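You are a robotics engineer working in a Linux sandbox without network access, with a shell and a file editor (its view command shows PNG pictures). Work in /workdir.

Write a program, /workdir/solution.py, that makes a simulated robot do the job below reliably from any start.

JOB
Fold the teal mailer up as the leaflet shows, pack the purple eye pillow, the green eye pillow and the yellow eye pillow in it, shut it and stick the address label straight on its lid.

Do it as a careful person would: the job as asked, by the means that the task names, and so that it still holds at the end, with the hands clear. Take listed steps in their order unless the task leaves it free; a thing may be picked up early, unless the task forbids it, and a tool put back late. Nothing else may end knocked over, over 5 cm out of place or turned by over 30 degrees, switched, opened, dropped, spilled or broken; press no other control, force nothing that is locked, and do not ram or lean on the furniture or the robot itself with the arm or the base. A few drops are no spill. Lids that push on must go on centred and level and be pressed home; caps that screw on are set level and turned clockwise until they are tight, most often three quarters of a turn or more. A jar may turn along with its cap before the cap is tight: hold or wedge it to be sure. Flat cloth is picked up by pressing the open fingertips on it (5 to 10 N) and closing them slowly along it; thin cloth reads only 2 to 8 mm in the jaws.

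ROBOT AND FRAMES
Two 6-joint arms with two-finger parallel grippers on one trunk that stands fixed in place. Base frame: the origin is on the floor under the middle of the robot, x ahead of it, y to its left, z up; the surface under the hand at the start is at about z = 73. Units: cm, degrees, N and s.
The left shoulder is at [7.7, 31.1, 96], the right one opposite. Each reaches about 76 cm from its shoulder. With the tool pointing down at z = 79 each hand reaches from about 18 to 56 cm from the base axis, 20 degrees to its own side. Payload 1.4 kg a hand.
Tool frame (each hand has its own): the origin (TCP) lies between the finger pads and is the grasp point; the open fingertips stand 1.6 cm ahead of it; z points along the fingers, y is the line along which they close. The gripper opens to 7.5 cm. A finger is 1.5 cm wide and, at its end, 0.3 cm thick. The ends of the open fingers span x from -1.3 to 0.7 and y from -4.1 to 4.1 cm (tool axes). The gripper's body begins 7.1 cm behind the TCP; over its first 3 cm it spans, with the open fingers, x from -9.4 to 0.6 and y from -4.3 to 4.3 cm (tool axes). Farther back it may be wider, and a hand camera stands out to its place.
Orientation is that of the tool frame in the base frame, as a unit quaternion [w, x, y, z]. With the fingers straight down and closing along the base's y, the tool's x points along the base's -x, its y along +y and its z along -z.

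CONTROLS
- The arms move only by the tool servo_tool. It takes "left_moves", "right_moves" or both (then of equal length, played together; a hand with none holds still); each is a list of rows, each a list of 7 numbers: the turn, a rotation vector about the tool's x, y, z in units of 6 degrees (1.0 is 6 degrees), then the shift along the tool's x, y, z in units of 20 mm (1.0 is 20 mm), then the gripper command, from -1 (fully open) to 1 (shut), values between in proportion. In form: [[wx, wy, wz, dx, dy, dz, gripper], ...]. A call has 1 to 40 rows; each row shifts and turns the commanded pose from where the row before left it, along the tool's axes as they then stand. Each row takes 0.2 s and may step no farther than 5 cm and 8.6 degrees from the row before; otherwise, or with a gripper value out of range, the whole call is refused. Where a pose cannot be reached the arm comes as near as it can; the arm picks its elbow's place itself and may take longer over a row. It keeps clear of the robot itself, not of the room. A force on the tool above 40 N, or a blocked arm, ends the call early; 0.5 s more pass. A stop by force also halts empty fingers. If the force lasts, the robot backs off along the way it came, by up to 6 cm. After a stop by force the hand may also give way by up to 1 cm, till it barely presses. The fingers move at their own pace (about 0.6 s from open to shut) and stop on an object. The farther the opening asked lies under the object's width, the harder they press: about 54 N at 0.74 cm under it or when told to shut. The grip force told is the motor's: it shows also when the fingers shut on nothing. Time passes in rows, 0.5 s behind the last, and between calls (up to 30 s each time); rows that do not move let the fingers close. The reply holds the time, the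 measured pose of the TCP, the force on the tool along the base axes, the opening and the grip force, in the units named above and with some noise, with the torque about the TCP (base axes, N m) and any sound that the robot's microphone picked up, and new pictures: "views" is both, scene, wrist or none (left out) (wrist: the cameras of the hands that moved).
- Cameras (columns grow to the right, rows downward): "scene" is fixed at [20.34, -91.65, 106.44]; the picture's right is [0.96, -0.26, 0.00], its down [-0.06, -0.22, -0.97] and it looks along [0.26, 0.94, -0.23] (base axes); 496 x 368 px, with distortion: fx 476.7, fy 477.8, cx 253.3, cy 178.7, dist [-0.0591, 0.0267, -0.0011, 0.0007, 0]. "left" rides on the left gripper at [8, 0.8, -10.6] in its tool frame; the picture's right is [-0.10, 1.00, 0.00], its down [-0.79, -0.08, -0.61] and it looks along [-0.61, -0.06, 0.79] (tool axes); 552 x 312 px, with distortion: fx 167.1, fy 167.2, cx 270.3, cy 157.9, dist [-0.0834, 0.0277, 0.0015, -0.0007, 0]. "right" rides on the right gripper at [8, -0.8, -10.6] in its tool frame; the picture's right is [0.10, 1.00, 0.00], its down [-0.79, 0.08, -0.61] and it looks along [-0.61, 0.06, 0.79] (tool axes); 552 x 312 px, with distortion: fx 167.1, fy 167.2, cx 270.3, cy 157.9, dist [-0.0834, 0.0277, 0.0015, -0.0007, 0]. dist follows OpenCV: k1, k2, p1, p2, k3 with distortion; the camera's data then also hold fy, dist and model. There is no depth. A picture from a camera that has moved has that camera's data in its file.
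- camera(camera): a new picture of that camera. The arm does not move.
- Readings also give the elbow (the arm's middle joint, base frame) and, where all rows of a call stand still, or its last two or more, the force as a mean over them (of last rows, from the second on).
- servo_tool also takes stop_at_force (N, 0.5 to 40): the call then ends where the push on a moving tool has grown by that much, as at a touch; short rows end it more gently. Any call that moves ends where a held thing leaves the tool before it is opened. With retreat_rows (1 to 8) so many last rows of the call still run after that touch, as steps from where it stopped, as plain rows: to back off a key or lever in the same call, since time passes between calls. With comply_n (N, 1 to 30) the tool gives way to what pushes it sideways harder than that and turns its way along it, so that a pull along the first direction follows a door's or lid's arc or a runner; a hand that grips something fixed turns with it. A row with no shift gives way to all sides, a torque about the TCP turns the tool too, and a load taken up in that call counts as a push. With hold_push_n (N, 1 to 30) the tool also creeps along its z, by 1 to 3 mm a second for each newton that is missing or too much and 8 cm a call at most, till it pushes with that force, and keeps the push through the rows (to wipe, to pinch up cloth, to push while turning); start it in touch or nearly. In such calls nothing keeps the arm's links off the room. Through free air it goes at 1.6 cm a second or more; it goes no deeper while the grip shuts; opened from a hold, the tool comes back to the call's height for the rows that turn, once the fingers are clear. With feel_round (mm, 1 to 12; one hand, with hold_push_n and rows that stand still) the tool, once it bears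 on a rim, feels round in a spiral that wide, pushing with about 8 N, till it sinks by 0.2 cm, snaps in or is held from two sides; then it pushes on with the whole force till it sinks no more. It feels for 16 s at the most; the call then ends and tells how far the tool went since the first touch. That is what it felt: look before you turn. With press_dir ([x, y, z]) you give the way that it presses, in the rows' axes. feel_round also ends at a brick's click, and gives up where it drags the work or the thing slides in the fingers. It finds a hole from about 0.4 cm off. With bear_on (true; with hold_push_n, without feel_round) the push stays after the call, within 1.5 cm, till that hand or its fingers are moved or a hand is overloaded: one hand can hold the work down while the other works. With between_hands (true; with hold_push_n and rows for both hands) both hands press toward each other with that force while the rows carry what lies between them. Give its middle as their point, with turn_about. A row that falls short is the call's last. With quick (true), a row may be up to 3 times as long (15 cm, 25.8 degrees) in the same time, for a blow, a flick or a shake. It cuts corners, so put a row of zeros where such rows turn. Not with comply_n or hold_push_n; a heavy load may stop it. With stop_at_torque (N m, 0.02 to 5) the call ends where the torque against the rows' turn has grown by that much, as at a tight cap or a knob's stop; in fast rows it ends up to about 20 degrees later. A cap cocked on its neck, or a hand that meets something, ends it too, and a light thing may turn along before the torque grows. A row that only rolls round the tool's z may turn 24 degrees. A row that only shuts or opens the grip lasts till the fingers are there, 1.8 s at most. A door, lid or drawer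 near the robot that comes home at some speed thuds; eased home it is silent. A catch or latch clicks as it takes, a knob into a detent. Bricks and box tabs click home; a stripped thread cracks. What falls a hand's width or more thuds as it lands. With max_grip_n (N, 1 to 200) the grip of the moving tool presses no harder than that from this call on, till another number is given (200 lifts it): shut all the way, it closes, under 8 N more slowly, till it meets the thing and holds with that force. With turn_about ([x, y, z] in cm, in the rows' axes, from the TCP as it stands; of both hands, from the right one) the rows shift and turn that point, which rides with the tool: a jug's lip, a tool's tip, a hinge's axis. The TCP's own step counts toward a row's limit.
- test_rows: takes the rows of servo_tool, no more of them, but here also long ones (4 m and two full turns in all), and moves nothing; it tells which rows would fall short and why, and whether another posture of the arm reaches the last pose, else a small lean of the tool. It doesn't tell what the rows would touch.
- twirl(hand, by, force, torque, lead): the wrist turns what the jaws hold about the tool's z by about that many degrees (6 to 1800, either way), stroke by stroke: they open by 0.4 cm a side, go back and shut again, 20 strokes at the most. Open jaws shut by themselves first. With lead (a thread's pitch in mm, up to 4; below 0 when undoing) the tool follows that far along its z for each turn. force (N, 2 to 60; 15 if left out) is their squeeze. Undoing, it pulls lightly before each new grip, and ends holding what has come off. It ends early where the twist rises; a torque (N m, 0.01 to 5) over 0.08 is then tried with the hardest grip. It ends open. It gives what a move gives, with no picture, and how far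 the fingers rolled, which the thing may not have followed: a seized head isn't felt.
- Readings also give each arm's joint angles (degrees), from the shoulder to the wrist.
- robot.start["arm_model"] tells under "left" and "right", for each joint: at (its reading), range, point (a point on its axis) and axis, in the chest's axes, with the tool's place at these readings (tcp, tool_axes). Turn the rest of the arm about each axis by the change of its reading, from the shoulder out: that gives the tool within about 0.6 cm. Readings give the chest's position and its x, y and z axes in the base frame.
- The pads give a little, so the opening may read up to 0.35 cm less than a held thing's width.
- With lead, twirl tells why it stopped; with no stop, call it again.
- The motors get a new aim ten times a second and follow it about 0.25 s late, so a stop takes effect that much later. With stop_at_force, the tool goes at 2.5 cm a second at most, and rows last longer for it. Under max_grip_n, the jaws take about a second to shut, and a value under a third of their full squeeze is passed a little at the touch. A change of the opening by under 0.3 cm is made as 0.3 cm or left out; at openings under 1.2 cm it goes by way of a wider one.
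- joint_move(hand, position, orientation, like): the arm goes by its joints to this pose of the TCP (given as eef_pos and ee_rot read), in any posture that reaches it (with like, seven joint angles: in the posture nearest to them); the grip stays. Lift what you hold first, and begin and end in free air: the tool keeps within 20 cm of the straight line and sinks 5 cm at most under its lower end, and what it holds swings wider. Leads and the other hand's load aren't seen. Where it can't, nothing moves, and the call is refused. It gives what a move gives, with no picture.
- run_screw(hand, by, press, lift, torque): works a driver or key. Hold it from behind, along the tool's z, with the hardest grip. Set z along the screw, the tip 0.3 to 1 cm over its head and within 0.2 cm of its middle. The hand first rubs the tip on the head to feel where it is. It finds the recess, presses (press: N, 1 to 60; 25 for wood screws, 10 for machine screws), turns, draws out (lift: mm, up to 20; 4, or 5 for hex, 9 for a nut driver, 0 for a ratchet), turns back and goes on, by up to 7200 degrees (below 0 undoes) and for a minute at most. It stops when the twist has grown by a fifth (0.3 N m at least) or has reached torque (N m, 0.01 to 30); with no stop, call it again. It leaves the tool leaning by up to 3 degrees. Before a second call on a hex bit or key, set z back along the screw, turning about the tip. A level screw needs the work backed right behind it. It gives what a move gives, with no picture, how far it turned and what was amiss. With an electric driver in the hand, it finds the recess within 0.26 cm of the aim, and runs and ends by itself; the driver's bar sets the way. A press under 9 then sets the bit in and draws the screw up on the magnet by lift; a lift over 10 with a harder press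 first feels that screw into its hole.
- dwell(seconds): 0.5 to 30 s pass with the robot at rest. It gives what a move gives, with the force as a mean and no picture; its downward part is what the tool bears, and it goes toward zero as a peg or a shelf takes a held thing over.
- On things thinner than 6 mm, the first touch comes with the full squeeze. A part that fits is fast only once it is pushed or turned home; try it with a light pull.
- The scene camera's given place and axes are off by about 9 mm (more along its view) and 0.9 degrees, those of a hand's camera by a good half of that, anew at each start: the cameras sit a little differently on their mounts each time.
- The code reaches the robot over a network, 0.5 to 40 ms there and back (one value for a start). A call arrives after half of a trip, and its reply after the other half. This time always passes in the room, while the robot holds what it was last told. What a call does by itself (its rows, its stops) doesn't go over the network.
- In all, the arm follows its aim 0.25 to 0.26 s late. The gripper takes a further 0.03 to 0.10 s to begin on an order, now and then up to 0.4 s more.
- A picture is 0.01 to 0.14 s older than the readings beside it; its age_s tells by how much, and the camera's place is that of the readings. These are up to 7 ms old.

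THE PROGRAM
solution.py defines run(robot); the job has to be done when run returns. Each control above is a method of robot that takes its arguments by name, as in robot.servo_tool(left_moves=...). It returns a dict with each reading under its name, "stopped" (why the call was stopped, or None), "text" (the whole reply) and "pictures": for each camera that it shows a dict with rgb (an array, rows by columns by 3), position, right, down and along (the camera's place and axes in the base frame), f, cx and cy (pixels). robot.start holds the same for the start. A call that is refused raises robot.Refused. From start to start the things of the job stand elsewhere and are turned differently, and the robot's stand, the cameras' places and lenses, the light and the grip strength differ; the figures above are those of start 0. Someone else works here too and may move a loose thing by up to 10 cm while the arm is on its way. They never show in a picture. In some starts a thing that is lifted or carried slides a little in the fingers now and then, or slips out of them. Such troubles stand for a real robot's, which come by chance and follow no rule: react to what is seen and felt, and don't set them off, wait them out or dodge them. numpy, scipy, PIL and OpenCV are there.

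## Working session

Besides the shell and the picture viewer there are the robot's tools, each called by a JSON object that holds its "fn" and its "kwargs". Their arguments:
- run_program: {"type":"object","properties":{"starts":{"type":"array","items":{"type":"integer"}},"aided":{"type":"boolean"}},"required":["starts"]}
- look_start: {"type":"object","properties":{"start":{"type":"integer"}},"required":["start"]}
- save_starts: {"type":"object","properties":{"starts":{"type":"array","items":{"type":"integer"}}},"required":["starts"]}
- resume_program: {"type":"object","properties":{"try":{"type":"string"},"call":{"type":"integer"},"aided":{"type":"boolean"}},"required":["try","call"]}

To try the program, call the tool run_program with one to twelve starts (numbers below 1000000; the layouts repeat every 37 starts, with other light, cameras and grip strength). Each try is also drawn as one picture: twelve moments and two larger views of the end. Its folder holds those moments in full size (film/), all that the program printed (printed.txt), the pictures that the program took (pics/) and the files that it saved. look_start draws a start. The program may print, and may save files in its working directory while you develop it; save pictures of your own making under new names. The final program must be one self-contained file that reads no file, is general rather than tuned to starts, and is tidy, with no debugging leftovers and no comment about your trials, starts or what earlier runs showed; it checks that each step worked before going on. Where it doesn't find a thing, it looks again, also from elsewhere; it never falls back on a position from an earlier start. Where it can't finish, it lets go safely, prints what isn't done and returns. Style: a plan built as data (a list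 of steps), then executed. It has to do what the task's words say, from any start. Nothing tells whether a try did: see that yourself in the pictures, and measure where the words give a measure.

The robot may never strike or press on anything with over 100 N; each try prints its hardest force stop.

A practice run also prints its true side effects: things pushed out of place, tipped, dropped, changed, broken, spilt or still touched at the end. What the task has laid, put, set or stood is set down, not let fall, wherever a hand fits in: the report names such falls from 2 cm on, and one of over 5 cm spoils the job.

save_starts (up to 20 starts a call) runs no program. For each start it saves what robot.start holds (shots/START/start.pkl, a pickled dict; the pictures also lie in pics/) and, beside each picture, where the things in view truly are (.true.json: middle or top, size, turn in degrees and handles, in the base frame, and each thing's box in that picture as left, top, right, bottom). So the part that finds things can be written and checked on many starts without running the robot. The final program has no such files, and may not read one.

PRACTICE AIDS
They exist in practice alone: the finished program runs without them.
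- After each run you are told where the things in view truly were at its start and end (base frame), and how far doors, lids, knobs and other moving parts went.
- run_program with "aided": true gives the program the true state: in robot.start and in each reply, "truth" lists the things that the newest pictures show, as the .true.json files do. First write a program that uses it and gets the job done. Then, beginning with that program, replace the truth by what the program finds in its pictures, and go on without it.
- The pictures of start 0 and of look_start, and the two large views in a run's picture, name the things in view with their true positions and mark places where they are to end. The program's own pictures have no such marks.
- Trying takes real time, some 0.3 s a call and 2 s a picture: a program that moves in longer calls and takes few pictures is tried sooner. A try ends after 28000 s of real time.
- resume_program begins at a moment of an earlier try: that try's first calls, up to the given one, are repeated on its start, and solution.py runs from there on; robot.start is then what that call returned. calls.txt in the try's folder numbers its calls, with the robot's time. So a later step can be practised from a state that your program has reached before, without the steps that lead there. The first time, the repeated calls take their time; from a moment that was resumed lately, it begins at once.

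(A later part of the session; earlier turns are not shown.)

```bash
cd /workdir; cat ops.py
```

```text
import itertools
from flat import *
from lay import blocks
from box import *
N={'left':'L','right':'R'}
DOWN=np.diag([-1.,1,-1])
def ramp(x,*pairs): return np.interp(x,pairs[::2],pairs[1::2])
def crease(a,length,rest=0): return length/21*.5*np.clip(a-rest,0,.33*a+10.7)
def hover(w,up):
    """above w, with the fingers nearer to plumb"""
    z=w.R[:,2]; ax=cross(z,-EZ); return w.but(d=up*EZ,R=rv(ax*.4)@w.R,F=O3,T=O3,card=None)
class Job:
    def __init__(s,robot):
        s.b=b=Bot(robot); s.mock=b.mock; s.tag=''; s.seen=''
        if s.mock: b.watch=s.watch
        if 'box' not in b.mem:
            cal30(b); m=b.truth['teal mailer']; b.mem['box']=Box(m['centre'],m['yaw']+90)
            b.mem['blocks']=blocks(robot.start['truth'])
        s.box=b.mem['box']; s.blocks=b.mem['blocks']
    def watch(s,h,Q,w):
        b=s.b; o=OTHER[h]
        if w.card: s.box.a.update(w.card); Q=Q[-1:]
        t=worst({k:v for k,v in gaps(b.arm[h],Q,w.o,b.arm[o].balls(b.qw[o],b.way[o].o),s.standing(),w.joint,s.blocks).items() if k[0]!='q'})
        if t and t!=s.seen: print(s.tag,h,w.p.round(),{k:round(v) for k,v in (w.card or {}).items()},t)
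        s.seen=t
    def see(s,tag,cams=('scene',),hands=(),**expect):
        s.box.a.update(expect); s.tag=tag
        if s.mock: return
        s.b.state(tag,cams,hands); t=s.b.truth
        if 'teal mailer' in t and not getattr(s,'frozen',0):
            m=t['teal mailer']; s.box.c[:2]=m['centre'][:2]; s.box.yaw=m['yaw']+90
        for n,k in TRUE.items():
            if k in t: s.box.a[n]=t[k]['now']
        s.b.save()
    def ori(s,tilt=0,lean=0,roll=0):
        """fingers down; the wrist tilts along u and leans along v, and all that is turned by roll"""
        return rot(EZ,s.box.yaw+roll)@rot(EX,-lean)@rot(EY,tilt)@DOWN
    def route(s,h,q1,o):
        """joint angles that lead round the card, the things on the table and the other arm"""
        b=s.b; arm=b.arm[h]; g=OTHER[h]; q0=b.qw[h]; other=arm_balls=b.arm[g].balls(b.qw[g],b.way[g].o); card=s.standing(); tree=cKDTree(np.vstack(list(card.values()))) if card else None
        def room(Q):
            C,r,n=arm.balls(Q,o); D=[C[...,2]-r-74.,np.hypot(np.maximum(C[...,0]-16.5,0),np.maximum(C[...,2]-83.4,0))-r-1.5+9*(n>4),(np.linalg.norm(C[:,:,None]-other[0],axis=-1)-other[1]).min(-1)-r-1.5]
            D+=[k.distance(C)-r for k in s.blocks.values()]+([tree.query(C)[0]-r] if tree else []); return np.min(D,0).min(-1)
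        ends=room(np.array([q0,q1])); tcp=arm.true(np.array([q0,q1]))[0]
        def short(*qs):
            Q=np.vstack([np.linspace(a,c,int(np.abs(c-a).max()/3)+2) for a,c in zip(qs,qs[1:])]); d=np.linalg.norm(arm.true(Q)[0][:,None]-tcp,axis=-1)
            return (np.minimum((ends-.3+.2*d).min(1),2.5)-room(Q)).max()
        rng=np.random.default_rng(0); best=short(q0,q1),[]
        for i in range(160):
            if best[0]<=0: break
            via=[]
            for t in([rng.uniform(.2,.8)] if i%2 else(.1,.9)):
                p,R=arm.true(q0+t*(q1-q0)); via.append(arm.solve(p+(A(-4,3*SIDE[h],6)+rng.normal(size=3)*5)*min(.4+i/30,1.5),R))
            if arm.margin(np.array(via)).min()>3: best=min(best,(short(q0,*via,q1),via),key=lambda e:e[0])
        if best[0]>0: log('  route short by',best[0]); s.mock and print(s.tag,'route short',best[0])
        return best[1]
    def go(s,**k):
        for h,ws in k.items():
            for w in ws if isinstance(ws,list) else [ws]:
                arm=s.b.arm[h]; via=s.route(h,arm.nearest(w.point(),w.R,w.at),max(w.o or 0,s.b.way[h].o))
                s.b.move(**{h:[W(*arm.true(q),w.o,joint=True) for q in via]+[w.but(joint=True)]},speed=24,turn=45)
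    def home(s,*hands): s.go(**{h:W(A(31,SIDE[h]*33,93),DOWN) for h in hands})
    def lift(s,h,d):
        s.b.move(**{h:[s.b.way[h].but(F=O3,T=O3),s.b.way[h].but(d=d,F=O3,T=O3)]},speed=14)
    def pin(s,h,u,v,R,o=0,F=20):
        w=W(s.box.P(u,v,.3),R,o,tip()); s.go(**{h:w.but(d=12*EZ)})
        s.b.move(**{h:[w.but(d=1.2*EZ),w.but(d=.6*EZ),w,w.but(F=-F*EZ)]},speed=15)
    def prise(s,h,Hf,outf,length,R0,turns=(45,),hold=3):
        """raise a flat panel: one finger on the crease, the other on the edge"""
        b=s.b; o=min(7.5,length+1.3); x=-.2+.7*np.clip(-R0[2,0]*8,-1,1); R0=s.box.M.T@R0
        for attempt in range(3):
            H=s.box.P(*Hf); out=s.box.D(*outf); axis=cross(out,EZ); R=rot(axis,-np.degrees(.3/o))@s.box.M@R0; k=np.sign(R[:,1]@out); B=lambda o:tip(-k*(o/2+.15),x)
            w=W(H-out*(o-length-.6+.15)+.1*EZ,R,o,B(o))
            if not attempt: s.go(**{h:w.but(d=12*EZ)})
            b.move(**{h:[w.but(d=2*EZ),w.but(d=1*EZ)]},speed=15); b.settle(h,.2)
            b.move(**{h:[w,w.but(F=-13*EZ,T=-axis*.3)]},speed=4,hold=1); p=H-out*.15+.1*EZ
            for n,turn in enumerate(turns):
                b.move(**{h:W(p,R,0,B(length-.1),-13*EZ,-axis*.3*(n==0))},hold=8,max_grip_n=8)
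                got=length-.2 if s.mock else b.last[h+'_opening']; p=b.point(h,B(got)); log('  pinch',got,length,p-H)
                if got<length-1.5: break
                if s.mock: b.r.o[h]=got
                b.move(**{h:W(p,rot(axis,14)@R,0,B(got),-14*EZ)},turn=20)
                if not s.mock and b.last[h+'_opening']<got-.8: log('  slipped'); break
                b.move(**{h:W(p,rot(axis,turn)@R,0,B(got),-14*EZ)},turn=20); b.wait(hold)
                if not s.mock and b.last[h+'_opening']<got-1.5: log('  slipped'); break
                p=p-out*.3; b.move(**{h:W(p,b.way[h].R,7.5,B(7.5),-4*EZ)},hold=1,max_grip_n=200)
                b.move(**{h:[W(p,R,7.5,B(7.5),-4*EZ)]+[W(p,R,7.5,B(7.5),-12*EZ)]*(n<len(turns)-1)})
            else: s.lift(h,6*EZ); s.see('prised'); return
            b.move(**{h:b.way[h].but(d=2*EZ,F=O3,T=O3)}); b.move(**{h:w.but(d=4*EZ)},max_grip_n=200); s.see('again')
        raise RuntimeError('no prise')
    def room(s,h,ws,other=None,card=True):
        b=s.b; arm=b.arm[h]; g={}; keep=dict(s.box.a); o=OTHER[h]
        ob=b.arm[o].balls(b.arm[o].solve(other.point(),other.R),other.o) if other else None
        for w in ws:
            s.box.a.update(w.card or {})
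            for k,v in gaps(arm,arm.solve(w.point(),w.R),w.o,ob,s.standing() if card else None,False,s.blocks).items(): g[k]=min(g.get(k,9),v)
        s.box.a.update(keep); return g
    def standing(s): return {n:c for n,c in s.box.cloud().items() if c[:,2].max()>74}
    def choose(s,h,make,*choices,**kw):
        best=None
        for c in itertools.product(*choices):
            g=s.room(h,make(*c),**kw); m=min(g.values())
            if best is None or m>best[0]+.1: best=m,c,g
            if m>.2: break
        log('  choose',s.tag,best[1],worst(best[2])); return best[1]
    def touch(s,h,w):
        """how far under the point w the table is felt"""
        b=s.b; b.move(**{h:[w.but(d=1.3*EZ),w.but(d=.3*EZ),w.but(F=-3*EZ)]},speed=10,hold=1); d=(b.point(h,w.at)-w.p)[2]; log('  touch',d); return d*EZ
    def handle(s,h):
        """take the raised inner wall by its faces"""
        b=s.b; k=SIDE[h]; out=s.box.D(0,k); s.tag='handle'
        def make(up,tilt,u):
            w=W(s.box.P(u,k*17.9,.15)+3*(out*cosd(up)+EZ*sind(up)),s.ori(tilt,k*(90-up)),3.6,tip()); return [w.but(d=4*out),w]
        a,w=make(*s.choose(h,make,(45,55),(-15,-25,0,-35,12,25),(0,-4.5,4.5),card=False)); s.go(**{h:a.but(d=9*EZ)})
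        b.move(**{h:[a,w]}); b.move(**{h:w.but(o=0)},hold=3,max_grip_n=200); s.see('handle',hands=[h])
    def shift(s,h,x,y):
        b=s.b; w=b.way[h]; r=rot(EZ,-s.box.yaw); t=A(x,y,73)
        b.move(**{h:w.but(p=t+r@(w.p-s.box.c),R=r@w.R)},speed=5,turn=12); s.box.c[:]=t; s.box.yaw=0; s.see('moved',hands=[h])
    def let_go(s,h):
        b=s.b; k=SIDE[h]; out=s.box.D(0,k); w=b.way[h].but(o=3.6,F=O3)
        b.move(**{h:w},hold=1); b.move(**{h:[w.but(d=4*out),w.but(d=4*out+9*EZ)]})
    def lid_at(s,a,rest=0,o=None,out=0,du=None):
        D=s.box.D; e=D(cosd(a),0,sind(a)); n=lambda a:D(sind(a),0,-cosd(a)); r=ramp(a,8,12,25,9,100,9,135,9.8); o=(.7 if a<60 else 2.5) if o is None else o
        z=D(ramp(a,10,-.2,40,-.25,70,-.3,90,-.3,115,-.12,145,-.1) if du is None else du,1,ramp(a,10,.4,25,.3,60,.25,90,.3,115,.35,145,.42))
        return W(s.box.P(6.65,ramp(a,8,10.5,25,8.6,70,8.6,100,8.9),.15)+r*e+.3*n(a)+out*unit(z),frame(-z,y=n(a-ramp(a,90,0,115,15))),o,tip(o/2+.15),-n(a)*crease(a,21,rest)/r,card={'back':a})
    def side_pin(s,h,u,tilt=-12):
        k=SIDE[h]; w=W(s.box.P(u,k*9.2,.3),s.ori(tilt,k*50),0,tip()); s.go(**{h:w.but(d=12*EZ)})
        s.b.move(**{h:[w.but(d=1.2*EZ),w.but(d=.6*EZ),w,w.but(F=-20*EZ)]},speed=15)
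    def fold_back(s):
        b=s.b; P=s.box.P; s.tag='back'; s.side_pin('right',-3.5)
        w=s.lid_at(3,o=3).but(p=P(19,16.7,.4),F=O3,card=None); s.go(left=w.but(d=10*EZ))
        b.move(left=[w,w.but(p=P(19,11,.4))],speed=6)
        b.move(left=s.lid_at(8),hold=3)
        b.move(left=[s.lid_at(a) for a in(16,25,35,45,55)],speed=6)
        b.move(left=[s.lid_at(a) for a in range(66,147,10)],speed=8); s.see('over',('scene',),HANDS)
        b.move(left=[s.lid_at(x,rest=70) for x in (115,100,85,70)],speed=8); s.off_lid(68); s.lift('right',12*EZ); s.see('back',back=69)
    def round_lid(s,a):
        """open fingers on either side of the lid, and clear of its wing"""
        w=s.lid_at(a,180,0,du=0); w=w.but(o=6,at=tip(1.1),card=None); return [w.but(d=s.box.D(0,8,2.4)),w]
    def off_lid(s,a): far,w=s.round_lid(a); s.b.move(left=w,hold=1); s.b.move(left=far)
    def on_lid(s,a): far,w=s.round_lid(a); s.go(left=far); s.b.move(left=w)
    def carry(s,x,y):
        b=s.b; s.tag='carry'; s.on_lid(80); w=s.lid_at(81,180,0,du=0); b.move(left=w.but(o=2.5,at=tip(.9))); b.move(left=w,hold=2,max_grip_n=200); s.lift('right',12*EZ); s.see('held',hands=['left']); s.shift('left',x,y); s.off_lid(80); s.see('set')
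    def wall_at(s,a,rest=0,F=0,out=0):
        """shut fingers behind the lid, later behind the back wall itself"""
        D=s.box.D; r=ramp(a,80,10,90,9.5,102,8,115,5.3); n=D(sind(a),0,-cosd(a))
        return W(s.box.P(6.65,ramp(a,80,9,102,8)+out,.15)+r*D(cosd(a),0,sind(a))+.45*n,s.ori(ramp(a,80,62,115,40,140,20),ramp(a,60,12,75,5,115,-15,140,-10),ramp(a,80,75,140,62)),0,tip(),-n*(F+crease(a,21,rest)/r),card={'back':a})
    def behind(s,a):
        w=s.wall_at(a,180).but(card=None); far=s.wall_at(a,180,out=8).but(card=None); return [far,w]
    def press_back(s):
        b=s.b; s.tag='press'; s.pin('right',-5.2,-14.8,s.ori(5,-35),F=22); way=s.behind(59); s.go(left=way[0])
        b.move(left=way[1:]+[s.wall_at(a,72) for a in range(70,141,10)],speed=8); s.see('140',('scene','left'),HANDS)
        for a,F in((148,5),(152,11),(156,16)): b.move(left=s.wall_at(a,0,F),speed=4); s.see(str(a),('scene','left'),hands=['left'])
        b.move(left=[s.wall_at(a,90) for a in range(145,75,-13)]+s.behind(72)[::-1],speed=9); s.see('pressed',back=80)
    def tap(s):
        b=s.b; s.tag='tap'; s.on_lid(73); b.move(left=[s.lid_at(a,75,6,du=0) for a in(88,100,85)]); s.off_lid(79); s.see('tapped',back=80)
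    def tab_at(s,a,o=0,out=0,toe=30):
        Ra=s.box.M@rot(EY,a); e=-Ra[:,0]; d=Ra@A(0,cosd(toe),sind(toe)); psi=ramp(a,0,0,20,12,45,25,70,33)
        return W(s.box.P(-6.65,10.5+out,.15)+3.6*e+2.2*d,frame(-(d*cosd(psi)+e*sind(psi)),y=Ra@A(0,sind(toe),-cosd(toe))),o,tip(),Ra[:,2]*crease(a,21)/3.4*(o==0),card={'front':a})
    def front(s):
        b=s.b; P=s.box.P; s.tag='front'
        s.prise('left',(-9.5,10.5),(0,1),6.02,s.ori(0),(40,),2); s.box.a['fearL']=13
        s.go(left=s.tab_at(0,2.2,5).but(d=7*EZ)); s.pin('right',0.5,-6,s.ori(-22,-25),F=24)
        b.move(left=[s.tab_at(0,2.2,5),s.tab_at(0,2.2)]); b.move(left=s.tab_at(0),hold=4,max_grip_n=15); s.see('tab',hands=HANDS)
        b.move(left=[s.tab_at(a) for a in range(10,71,10)],speed=5); b.wait(3); s.see('raised',hands=HANDS)
        b.move(left=[s.tab_at(35).but(F=O3)]); b.move(left=[s.tab_at(35,3),s.tab_at(35,3,5).but(d=1.5*EZ)],max_grip_n=200); s.see('let go')
        b.move(left=hover(b.way['left'],9),speed=14); s.box.a.update(front=33)
    def clamp(s,h,v):
        """stand on the base behind the front wall and shut: the wall comes upright between the fingers"""
        b=s.b; k=SIDE[h]; s.tag='clamp'
        def at(o,F=14,u=-6.1): return W(s.box.P(u,k*v,.3),s.ori(-20,-k*2*(o<1),-k*90),o,tip(k*o/2),-F*EZ)
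        w=at(7.5,0,-5.9); s.go(**{h:w.but(d=12*EZ)}); b.move(**{h:[w.but(d=4.5*EZ),w.but(d=1*EZ),w,w.but(F=-14*EZ)]},speed=14)
        b.move(**{h:[at(o) for o in np.linspace(6.8,1.9,8)]+[at(0,20,-6.65)]},hold=4,max_grip_n=200); s.accept(h); s.see('clamped',hands=[h],front=86)
    def ear_at(s,h,j,e,rest=0,r=4.3,z=3.3):
        k=SIDE[h]; n=('bear' if j>0 else 'fear')+N[h]; R,t=s.box.frames(**{n:e})[n]
        ori=s.ori(ramp(e,-20,8,10,0,60,-25,100,-35,150,-42),k*ramp(e,0,50,100,32,165,22),k*ramp(e,20,0,60,15)) if j>0 else s.ori(ramp(e,100,0,150,10),k*ramp(e,100,20,150,30),k*30)
        return W(t+R@A(j*(6.65+z),k*(10.5+r),ramp(e,-26,-1.7,0,-1.15,60,-.7)),ori,0,tip(),R[:,2]*crease(e,6,rest)/r,card={n:e})
    def ear(s,h,j):
        b=s.b; s.tag='ear'; n=('bear' if j>0 else 'fear')+N[h]; k=SIDE[h]; top=165 if j>0 else 152
        w=s.ear_at(h,j,-26).but(card=None,F=O3); far=w.but(d=s.box.D(0,k*4.5,1.5) if j>0 else 5*EZ); s.go(**{h:hover(far,7 if j>0 else 3)})
        b.move(**{h:[far,w]+[s.ear_at(h,j,e) for e in np.linspace(-10,top,13)]},speed=7); s.see('ear over',hands=[h])
        s.lift(h,s.box.D(-j*1.5,0,7)); s.see('ear',**{n:88})
    def accept(s,h): b=s.b; w=b.way[h]; d=b.point(h,w.at)-w.p; b.move(**{h:w.but(d=d*A(1,1,0))})
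    def pitched(s,w,a):
        c=s.box.P(6.65,0); r=rot(s.box.D(0,1),a); return w.but(p=c+r@(w.p-c),R=r@w.R,F=-1.5*EZ)
    def roll_at(s,h,a,B,d,lean,o=None,u=1.5):
        """the inner finger on the inner wall, d from its crease; with no opening given, the outer finger bears the outer wall"""
        k=SIDE[h]; e=lambda a:A(cosd(a),sind(a)); t=ramp(B,0,0,40,9,100,16,150,25,180,70); g=a+B; n=e(g+90)
        arm=6.53*e(a)+.68*e(a+t)+d*e(g); p=A(10.8,.15)+arm-.33*n; F=n*crease(a,13)/max(arm@e(g),8)
        if a>80: F=A(ramp(g,140,-1.5,180,-2,255,-1),min(n[1]*(crease(B-t,13)/d+.7),-.5))
        if o is None: o=max((.15-(p-A(10.8,.15))@e(a-90))/(e(-lean)@e(a-90))-.15,.9)
        return W(s.box.P(u,k*p[0],p[1]),s.ori(ramp(g,205,-33,255,-42),k*lean),o,tip(-k*(o/2+.15)),s.box.D(0,k*F[0],F[1]),card={'outer'+N[h]:a,'top'+N[h]:t,'inner'+N[h]:B-t})
    def tipped(s,h,a):
        """the holding hand's pose with the far side of the box raised by a degrees"""
        w=s.b.way[h]; k=SIDE[h]; c=s.box.P(0,k*10.8); r=rot(s.box.D(-k,0),a); return w.but(p=c+r@(w.p-c),R=r@w.R,F=-3*EZ)
    def roll(s,h,scoop=False):
        b=s.b; P=s.box.P; k=SIDE[h]; s.tag='roll'; at=lambda *a:s.roll_at(h,*a); C=('scene',); g=OTHER[h]; held=b.way[g]
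        w=W(P(0,k*25.7,.8),s.ori(-33,k*(50 if scoop else 36)),0,tip()); s.go(**{h:hover(w,9)})
        if scoop: b.move(**{g:[held.but(F=-3*EZ),s.tipped(g,7)]},turn=15)
        b.move(**{h:[w,w.but(p=P(0,k*22.6,.8))]}); s.see('under',hands=HANDS)
        b.move(**{g:[held.but(F=-3*EZ),held],h:[at(10,12,4.8,48,0),at(14,14,4.8,50,0)]},turn=15)
        b.move(**{h:[at(25,19,4.8,50,0),at(40,24,4.8,50,0),at(54,31,4.8,50,4),at(70,45,4.8,50,7.5)]},speed=8); s.see('up',C,hands=[h])
        b.move(**{h:[at(84,62,4.8,50),at(91,85,4.8,36)]},speed=5); s.see('level',C,hands=[h])
        b.move(**{h:[at(91,115,4.8,20)]},speed=5); s.see('205',C,hands=[h])
        b.move(**{h:[at(91,145,4.6,8)]},speed=5); s.see('235',C,hands=[h])
        s.latch(h)
    def latch(s,h):
        b=s.b; P=s.box.P; k=SIDE[h]; C=('scene',); n=b.clicks; at=lambda o,z:W(P(1.9,k*11,z),s.ori(-44),o,tip(k*o/2))
        b.move(**{h:[at(2.6,3.2),at(1.7,3.5),at(0,3.8).but(p=P(1.9,k*10.5,3.8))]},hold=4,max_grip_n=35,speed=2); s.see('shut',C,hands=[h])
        w=W(P(-4.3,k*10.46,7.2),s.ori(-47),1.3,A(.6,0,-7.1)); b.move(**{h:[b.way[h].but(o=1.3)]},hold=1); b.move(**{h:w},speed=4); s.see('eased',C,hands=[h]); w=w.but(o=0,F=-20*EZ)
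        for i in range(3):
            if b.clicks>n or s.mock: break
            b.move(**{h:[w.but(o=b.way[h].o)]},hold=1); b.move(**{h:w.but(o=1.3)},hold=2); s.see('eased',C,hands=[h])
            if b.clicks==n: b.move(**{h:w},hold=4); s.see('shut',C,hands=[h])
        b.move(**{h:w.but(d=.8*EZ,o=b.way[h].o,F=O3)}); b.move(**{h:w.but(d=.8*EZ,o=2.5,F=O3)},hold=2,max_grip_n=200); s.see('open',C,hands=[h])
    def hold_wall(s,h):
        b=s.b; w=W(s.box.P(1.5,SIDE[h]*10.46,1.0),s.ori(-38),2.5,tip()); b.move(**{h:[w.but(d=1*EZ),w]}); b.move(**{h:w.but(o=0,F=-8*EZ)},hold=3,max_grip_n=200); s.see('held',hands=[h])
    def both_ears(s,h,a):
        """pinch the tips of both ears and draw them down to the base: that holds both walls upright"""
        b=s.b; k=SIDE[h]; s.tag='ears'
        def at(a,o=0,F=0,dv=0): return W(s.box.on('bear'+N[h],7.85,k*15.6,back=a,**{'bear'+N[h]:90})+s.box.D(0,k*dv),s.ori(ramp(a,70,-52,91,-40)),o,tip(),-F*EZ,card={'back':a})
        w=at(a,5,dv=.5); s.go(**{h:w.but(d=s.box.D(-2,0,9))}); b.move(**{h:[w.but(d=s.box.D(-1,0,4)),w]}); b.settle(h,.2); s.see('round',('scene',h),[h])
        b.move(**{h:at(a,1.3)},hold=2); b.move(**{h:at(a)},hold=6,max_grip_n=8); s.see('pinched',hands=[h])
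        for x in np.linspace(a,91,4)[1:]: b.move(**{h:at(x,F=4)},speed=3,hold=1); s.see('drawn',hands=[h])
        b.move(**{h:at(91,F=18).but(d=-.4*EZ)},speed=3,hold=1); s.see('down',hands=[h])
        b.move(**{h:b.way[h].but()},hold=3,max_grip_n=200); s.see('tight',('scene',h),[h],back=91)
    def wing_back(s,h):
        """the wing that was raised for the finger is pushed flat again, out of the side wall's way"""
        b=s.b; k=SIDE[h]; n='wing'+N[h]; s.tag='wing'
        def at(a): return W(s.box.on(n,20,k*13.7,.6,**{n:a}),s.ori(-40,k*25),0,tip(x=-.9),card={n:a})
        w=at(48).but(card=None); s.go(**{h:w.but(d=s.box.D(-2,k*2,2))}); b.move(**{h:[w,at(10),at(-15),at(-45)]},speed=6); s.see('wing over',hands=[h]); b.move(**{h:[at(0),w.but(d=s.box.D(-1,k*2))]}); s.see('wing',**{n:0})
    def off_wall(s,h):
        b=s.b; w=b.way[h].but(o=2.5,F=O3); b.move(**{h:b.way[h].but(F=O3)}); b.move(**{h:w},hold=1,max_grip_n=200); b.move(**{h:w.but(d=s.box.D(-4,0,9))},speed=14)
    def pack(s,c,yaw,v):
        b=s.b; h='left'; s.tag='pack'; k=np.sign(v); at=tip(x=-.2)
        def make(lean,twist,tilt,flip): w=W(A(c[0],c[1],73.35+3*abs(sind(lean))),rot(EZ,yaw+90+flip+twist-s.box.yaw)@s.ori(tilt,lean),7.5,at); return [w,w.but(d=4*EZ)]
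        keep=dict(s.blocks); [s.blocks.pop(n) for n in keep if n.startswith('pillow') and np.linalg.norm(keep[n].c[:2]-c[:2])<6]
        ch=s.choose(h,make,(0,8,-8),(0,15,-15),(-24,-35),(0,180)); w,_=make(*ch); up=w.but(d=8*EZ); via=W(s.box.P(-3,17,12),s.ori(-24),None,at)
        s.go(left=up); s.see('over',('left',)); b.move(left=[w.but(d=2*EZ),w]); b.settle(h,.2)
        b.move(left=w.but(o=0),hold=6,max_grip_n=12); s.see('gripped',('scene','left'),[h]); b.move(left=up.but(o=0),speed=14); s.see('lifted',('scene','left'),[h])
        if s.mock: b.r.o[h]=5.3
        put=W(s.box.P(.4,v,.75+.5*abs(k)),s.ori(ch[2],-k*11),0,at); over=put.but(d=s.box.D(-1.5,-k*1.5,9))
        s.go(left=over); b.move(left=[put.but(d=s.box.D(0,-k*1,6.5)),put.but(d=s.box.D(0,-k*.6,3)),put],speed=8); s.see('in',('scene','left'),[h])
        b.move(left=put.but(o=6.3),hold=2); b.move(left=over.but(o=6.3),max_grip_n=200); s.see('packed',('left',),[h])
        if not s.mock: log([(t['centre'],t['yaw'],t['tilt']) for t in b.pillows])
    def grip(s,h,n,u,v,psi,o,lift=0,up=1,**card):
        """fingers from the side on both faces of a panel of the lid; lift: how far the front finger stands off"""
        k=SIDE[h]; R,t=s.box.frames(**card)[n]; return W(t+R@A(u,k*v,lift),R@frame((-sind(psi),-k*cosd(psi),0),x=-EX*up),o,tip(),card=card)
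    def slide(s,h,x,y):
        b=s.b; s.tag='slide'; w=W(s.box.P(-1,SIDE[h]*10.46,3),s.ori(-42),2.6,tip()); s.go(**{h:w.but(d=s.box.D(-1.5,0,6))}); b.move(**{h:w}); b.move(**{h:w.but(o=0)},hold=3,max_grip_n=200)
        s.shift(h,x,y); b.move(**{h:b.way[h].but(F=-10*EZ)})
    def fold_tuck(s):
        b=s.b; s.tag='tuck'; h='left'
        def at(a,o=0,v=6.8): return s.grip(h,'tuck',29.3,v,15,o,up=-1,tuck=a).but(T=s.box.D(0,-1)*crease(a,19)/100*(o==0))
        s.go(left=at(0,3,12)); b.move(left=at(0,3)); b.settle(h,.2); b.move(left=at(0),hold=4,max_grip_n=200)
        b.move(left=[at(a) for a in(15,30,45,60,75,90,104)],turn=25); s.see('104',hands=[h]); s.check_room('right')
        b.move(left=[at(a) for a in(85,70)]+[at(52).but(T=O3)]); b.move(left=[at(52,2.5),at(52,2.5,13)]); s.see('tuck',tuck=52)
    def side(s,h,lid,w,v):
        """one finger behind the lid, the other w in front of it"""
        return s.grip(h,'lid',20.6+(h=='right'),v,15+2*(h=='right'),w+.8,w/2-.4,lid=lid,**{'wing'+N[h]:max(50,np.degrees(np.arctan2(w,v-9.7)))})
    def lid_grip(s,h,a,share=1.,other=None):
        """the lid between the fingers, with its hinge pressed down"""
        w=s.grip(h,'lid',20.6+(h=='right'),6.6,15+2*(h=='right'),0,.15,lid=a); F=-5*EZ; T=cross(s.box.P(6.65,SIDE[h]*7,6.65)-w.p,F)+s.box.D(0,-1)*crease(a,19)
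        if other: F=F-other.F; T=T-cross(other.p-w.p,other.F)
        return w.but(F=F*share,T=T*share/100)
    def fold_wing(s,h,top=78,r=4.2):
        b=s.b; s.tag='wing'; n='wing'+N[h]; g=OTHER[h]; held=b.way[g]; go=lambda w,**k:b.move(**{h:w},**k); a=max(3,s.box.a[n]); rest=.48*top
        at=lambda a,o=0,v=11.8:s.grip(h,n,20.3,v,32,o,**{n:a}).but(T=SIDE[h]*EZ*-crease(a,12)/100*(o==0))
        s.go(**{h:at(a,3.5,17.5)}); go(at(a,3.5)); go(at(a),hold=4,max_grip_n=20); go([at(a) for a in np.linspace(15,top,5)],turn=25)
        go(at(rest).but(T=O3)); go([at(rest,2.5),at(rest,2.5,17)],max_grip_n=200); s.see('wing',**{n:rest})
        def at(a): r=ramp(a,40,2.7,90,3.7,120,4); return s.side(h,0,r*sind(a)+.15,9.7+r*cosd(a)+.15*sind(a)).but(F=s.box.D(0,-SIDE[h])*crease(a+4,12,rest)/r*sind(a))
        s.go(**{h:s.side(h,0,1.7,16.5)})
        for way in((rest,48,60,75,90,105,120,135,150,160),):
            ws=[at(a) for a in way]; b.move(**{h:ws,g:[held.but(F=held.F-w.F,T=held.T-cross(w.p-held.p,w.F)/100) for w in ws]},speed=5); s.see(str(way[-1]),hands=HANDS)
        b.move(**{h:s.lid_grip(h,0,0),g:held},hold=4); go(s.lid_grip(h,0,1.6*(h=='left')),max_grip_n=200); s.see('flat',hands=HANDS,**{n:175})
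        if not s.mock and not .4<b.last[h+'_opening']<1.1: raise RuntimeError('missed')
    def lower(s):
        b=s.b; s.tag='lower'; s.frozen=1; b.move(left=[s.lid_grip('left',a) for a in(0,10,20,30,45,58)],turn=20); s.see('low',hands=['left'])
    def off_side(s,h,a):
        free=lambda w,v:s.side(h,a,w,v).but(card=None); w=2 if a<60 else .9; s.b.move(**{h:free(w,6.6)},hold=1); s.b.move(**{h:[free(w,9),free(w,14)]},speed=5); s.see('off',hands=HANDS,**{'wing'+N[h]:90})
    def let_lid(s,h,a):
        b=s.b; free=lambda w,v:s.side(h,a,w,v).but(card=None); s.box.c[:2]=42.5,1; b.move(**{h:[s.lid_grip(h,a+8,.3),s.lid_grip(h,a,0)]},turn=20)
        b.move(**{h:free(2.2,6.8)},hold=1); s.see('opened',hands=[h]); b.move(**{h:[free(3.4,9.3),free(3.4,15)]},speed=5); s.frozen=0; s.see('off',**{'wing'+N[h]:95,'lid':a})
    def straddle(s,l,t,r,tilt,o=None,out=0,rest=(30,49)):
        """one finger on the tuck, r from its crease, and the other on the lid"""
        D=s.box.D; e=lambda a:D(-sind(a),0,cosd(a)); corner=s.box.P(6.65,0,6.66)+12.94*e(l); p=corner+r*e(l+t)-.15*e(l+t+90)+D(-out,0)
        z=D(-sind(tilt),0,-cosd(tilt)); y=cross(z,D(0,-1)); y=y*np.sign(y@D(1,0)); n=-e(l+90)
        if o is None: o=np.clip(((corner-p)@n+.15)/(y@n),0,7.5)
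        R=frame(z,x=D(0,-1)); k=np.sign(R[:,1]@y); f=crease(t,19,rest[1])/r; g=(crease(l,21,rest[0])-f*(r+12.94*cosd(t)))/(12.94*sind(t))
        return W(p,R@rot(EY,-10),o,tip(-k*o/2),f*e(l+t+90)+g*e(l+t),card=dict(lid=l,tuck=t))
    def shut(s):
        b=s.b; s.tag='shut'; D=s.box.D; l,t=s.box.a['lid'],s.box.a['tuck']; at=s.straddle
        stop=W(s.box.P(7.3,1,5.6),s.ori(35,-15,75),0,tip()); s.go(left=stop.but(d=D(1.5,0,2))); b.move(left=stop); b.settle('left'); s.frozen=1
        def both(*way,**k): b.move(left=[stop.but(F=-D(1,0)*max(w.F@D(1,0)-.3,0)) for w in way],right=list(way),**k)
        w=at(l,t,3.9,-20,7.5).but(F=O3); s.go(right=w.but(d=3*EZ)); b.move(right=w.but(d=.6*EZ)); b.settle('right'); s.see('ready',hands=HANDS)
        both(at(42,54,3.9,-20,7.5),at(50,60,3.9,-20,7.5),at(55,72,3.8,-20,7.5),speed=5); s.see('72',hands=HANDS)
        both(at(56,85,3.7,-22),at(56,100,3.6,-26),at(56,114,3.6,-30),speed=4); s.see('114',hands=HANDS)
        b.settle('left'); b.settle('right'); s.see('settled',hands=HANDS)
        both(at(63,112,3.6,-28),at(70,108,3.5,-26),speed=3); s.see('in',hands=HANDS)
        w=W(s.box.on('lid',22.5,0,-.15,lid=71),b.way['right'].R,6,b.way['right'].at*A(1,0,1)-A(0,3*np.sign(b.way['right'].at[1]),0),-2*EZ); b.move(left=stop,right=w); s.see('let',hands=HANDS)
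        b.move(right=[w.but(p=s.box.on('lid',22.5+d,0,-.15,lid=a),R=at(a,90,3,tilt).R,F=-F*EZ) for a,d,tilt,F in((80,.5,-15,3),(90,1.5,-5,5))],speed=4); s.see('down',hands=HANDS)
        b.move(right=b.way['right'].but(F=-15*EZ),hold=3); s.see('pressed',hands=['right']); s.lift('right',6*EZ); b.wait(5); s.frozen=0; s.see('shut',('scene','right'))
    def press_lid(s):
        b=s.b; w=W(s.box.P(-5,0,6.85),s.ori(-10),0,tip()); s.go(right=w.but(d=7*EZ)); b.move(right=[w.but(d=3*EZ),w],speed=4); s.see('down',hands=['right'])
        b.move(right=w.but(F=-15*EZ),hold=3); s.see('pressed',hands=['right']); s.lift('right',8*EZ); b.wait(5); s.see('shut',('scene','right'))
    def check_room(s,h):
        if s.mock: print(s.tag,'holder',worst(gaps(s.b.arm[h],s.b.qw[h],0,None,s.standing()),1.5))
    def pinch(s,p,az,dip,k,o=0):
        z=A(cosd(az)*cosd(dip),sind(az)*cosd(dip),-sind(dip)); return W(p,frame(z,y=k*EZ),o,tip())
    def take_label(s,c,az,al,dip,k):
        b=s.b; h='right'; s.tag='label'; R=rot(EZ,az); s.blocks.pop('label',0); s.blocks['feeder'].room=-.2
        w=s.pinch(A(*c)+R@A(-3.2,-np.sign(al)*min(abs(al)/40,1.7),0),az+al,dip,k,3); far=w.but(d=R@A(-4,0,0)); s.go(right=far); b.move(right=w); b.settle(h); s.see('at label',('scene',h),[h])
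        b.move(right=w.but(o=0),hold=4,max_grip_n=20); s.see('pinched',('scene',h),[h])
        b.move(right=w.but(o=0,d=R@A(-.5,0,2)),speed=3); s.see('up',('scene',h),[h]); log(b.truth.get('address label'))
        b.move(right=w.but(o=0,d=R@A(-2,0,7)),speed=6); s.see('up',('scene',h),[h]); log(b.truth.get('address label'))
    def stick(s,k):
        b=s.b; h='right'; s.tag='stick'; L=lambda u,v,z=0:s.box.on('lid',19.7-u,v,-.15-z); sl=90-s.box.a['lid']; v=-2
        def lab(): t=b.truth.get('address label'); t and log('   label',(np.array(t['centre'])-s.box.c)@s.box.M,t['yaw']+90-s.box.yaw,t['tilt'],t['foot_top_z'])
        def at(a,z=0,o=0): return s.pinch(L(4.5-7.7*cosd(a),v,7.7*sind(a)+z),s.box.yaw,np.clip(a-3,22,30)+sl,k,o)
        s.go(right=at(33,3)); b.settle(h); s.see('over',('scene',h),[h]); lab()
        b.move(right=[at(33),at(25),at(15)],speed=3); s.see('half',('scene',h),[h]); lab()
        b.move(right=[at(6)],speed=3); s.see('laid',('scene',h),[h]); lab()
        make=lambda *o:[W(L(2.8,v),s.ori(*o),0,tip())]; w,=make(*s.choose('left',make,(0,15,-15),(20,0,40),(-30,-60,-90,60),other=b.way[h])); s.go(left=w.but(d=4*EZ)); b.move(left=[w.but(d=EZ),w,w.but(F=-8*EZ)]); s.see('pinned',('scene','left'),HANDS); lab()
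        w=b.way[h].but(o=1.4,d=.5*EZ); b.move(right=w,hold=2); s.see('open',('scene',h),[h]); lab()
        b.move(right=w.but(d=s.box.D(-5,0,.5)),speed=3,max_grip_n=200); s.see('out',('scene','left'),[h]); lab(); s.lift(h,s.box.D(-2,-8,6))
        w=b.way['left']; b.move(left=w.but(p=L(-3.8,v)),speed=3); s.see('wiped',('scene','left'),['left']); lab(); s.lift('left',7*EZ); s.see('done',('scene','left')); lab()
```

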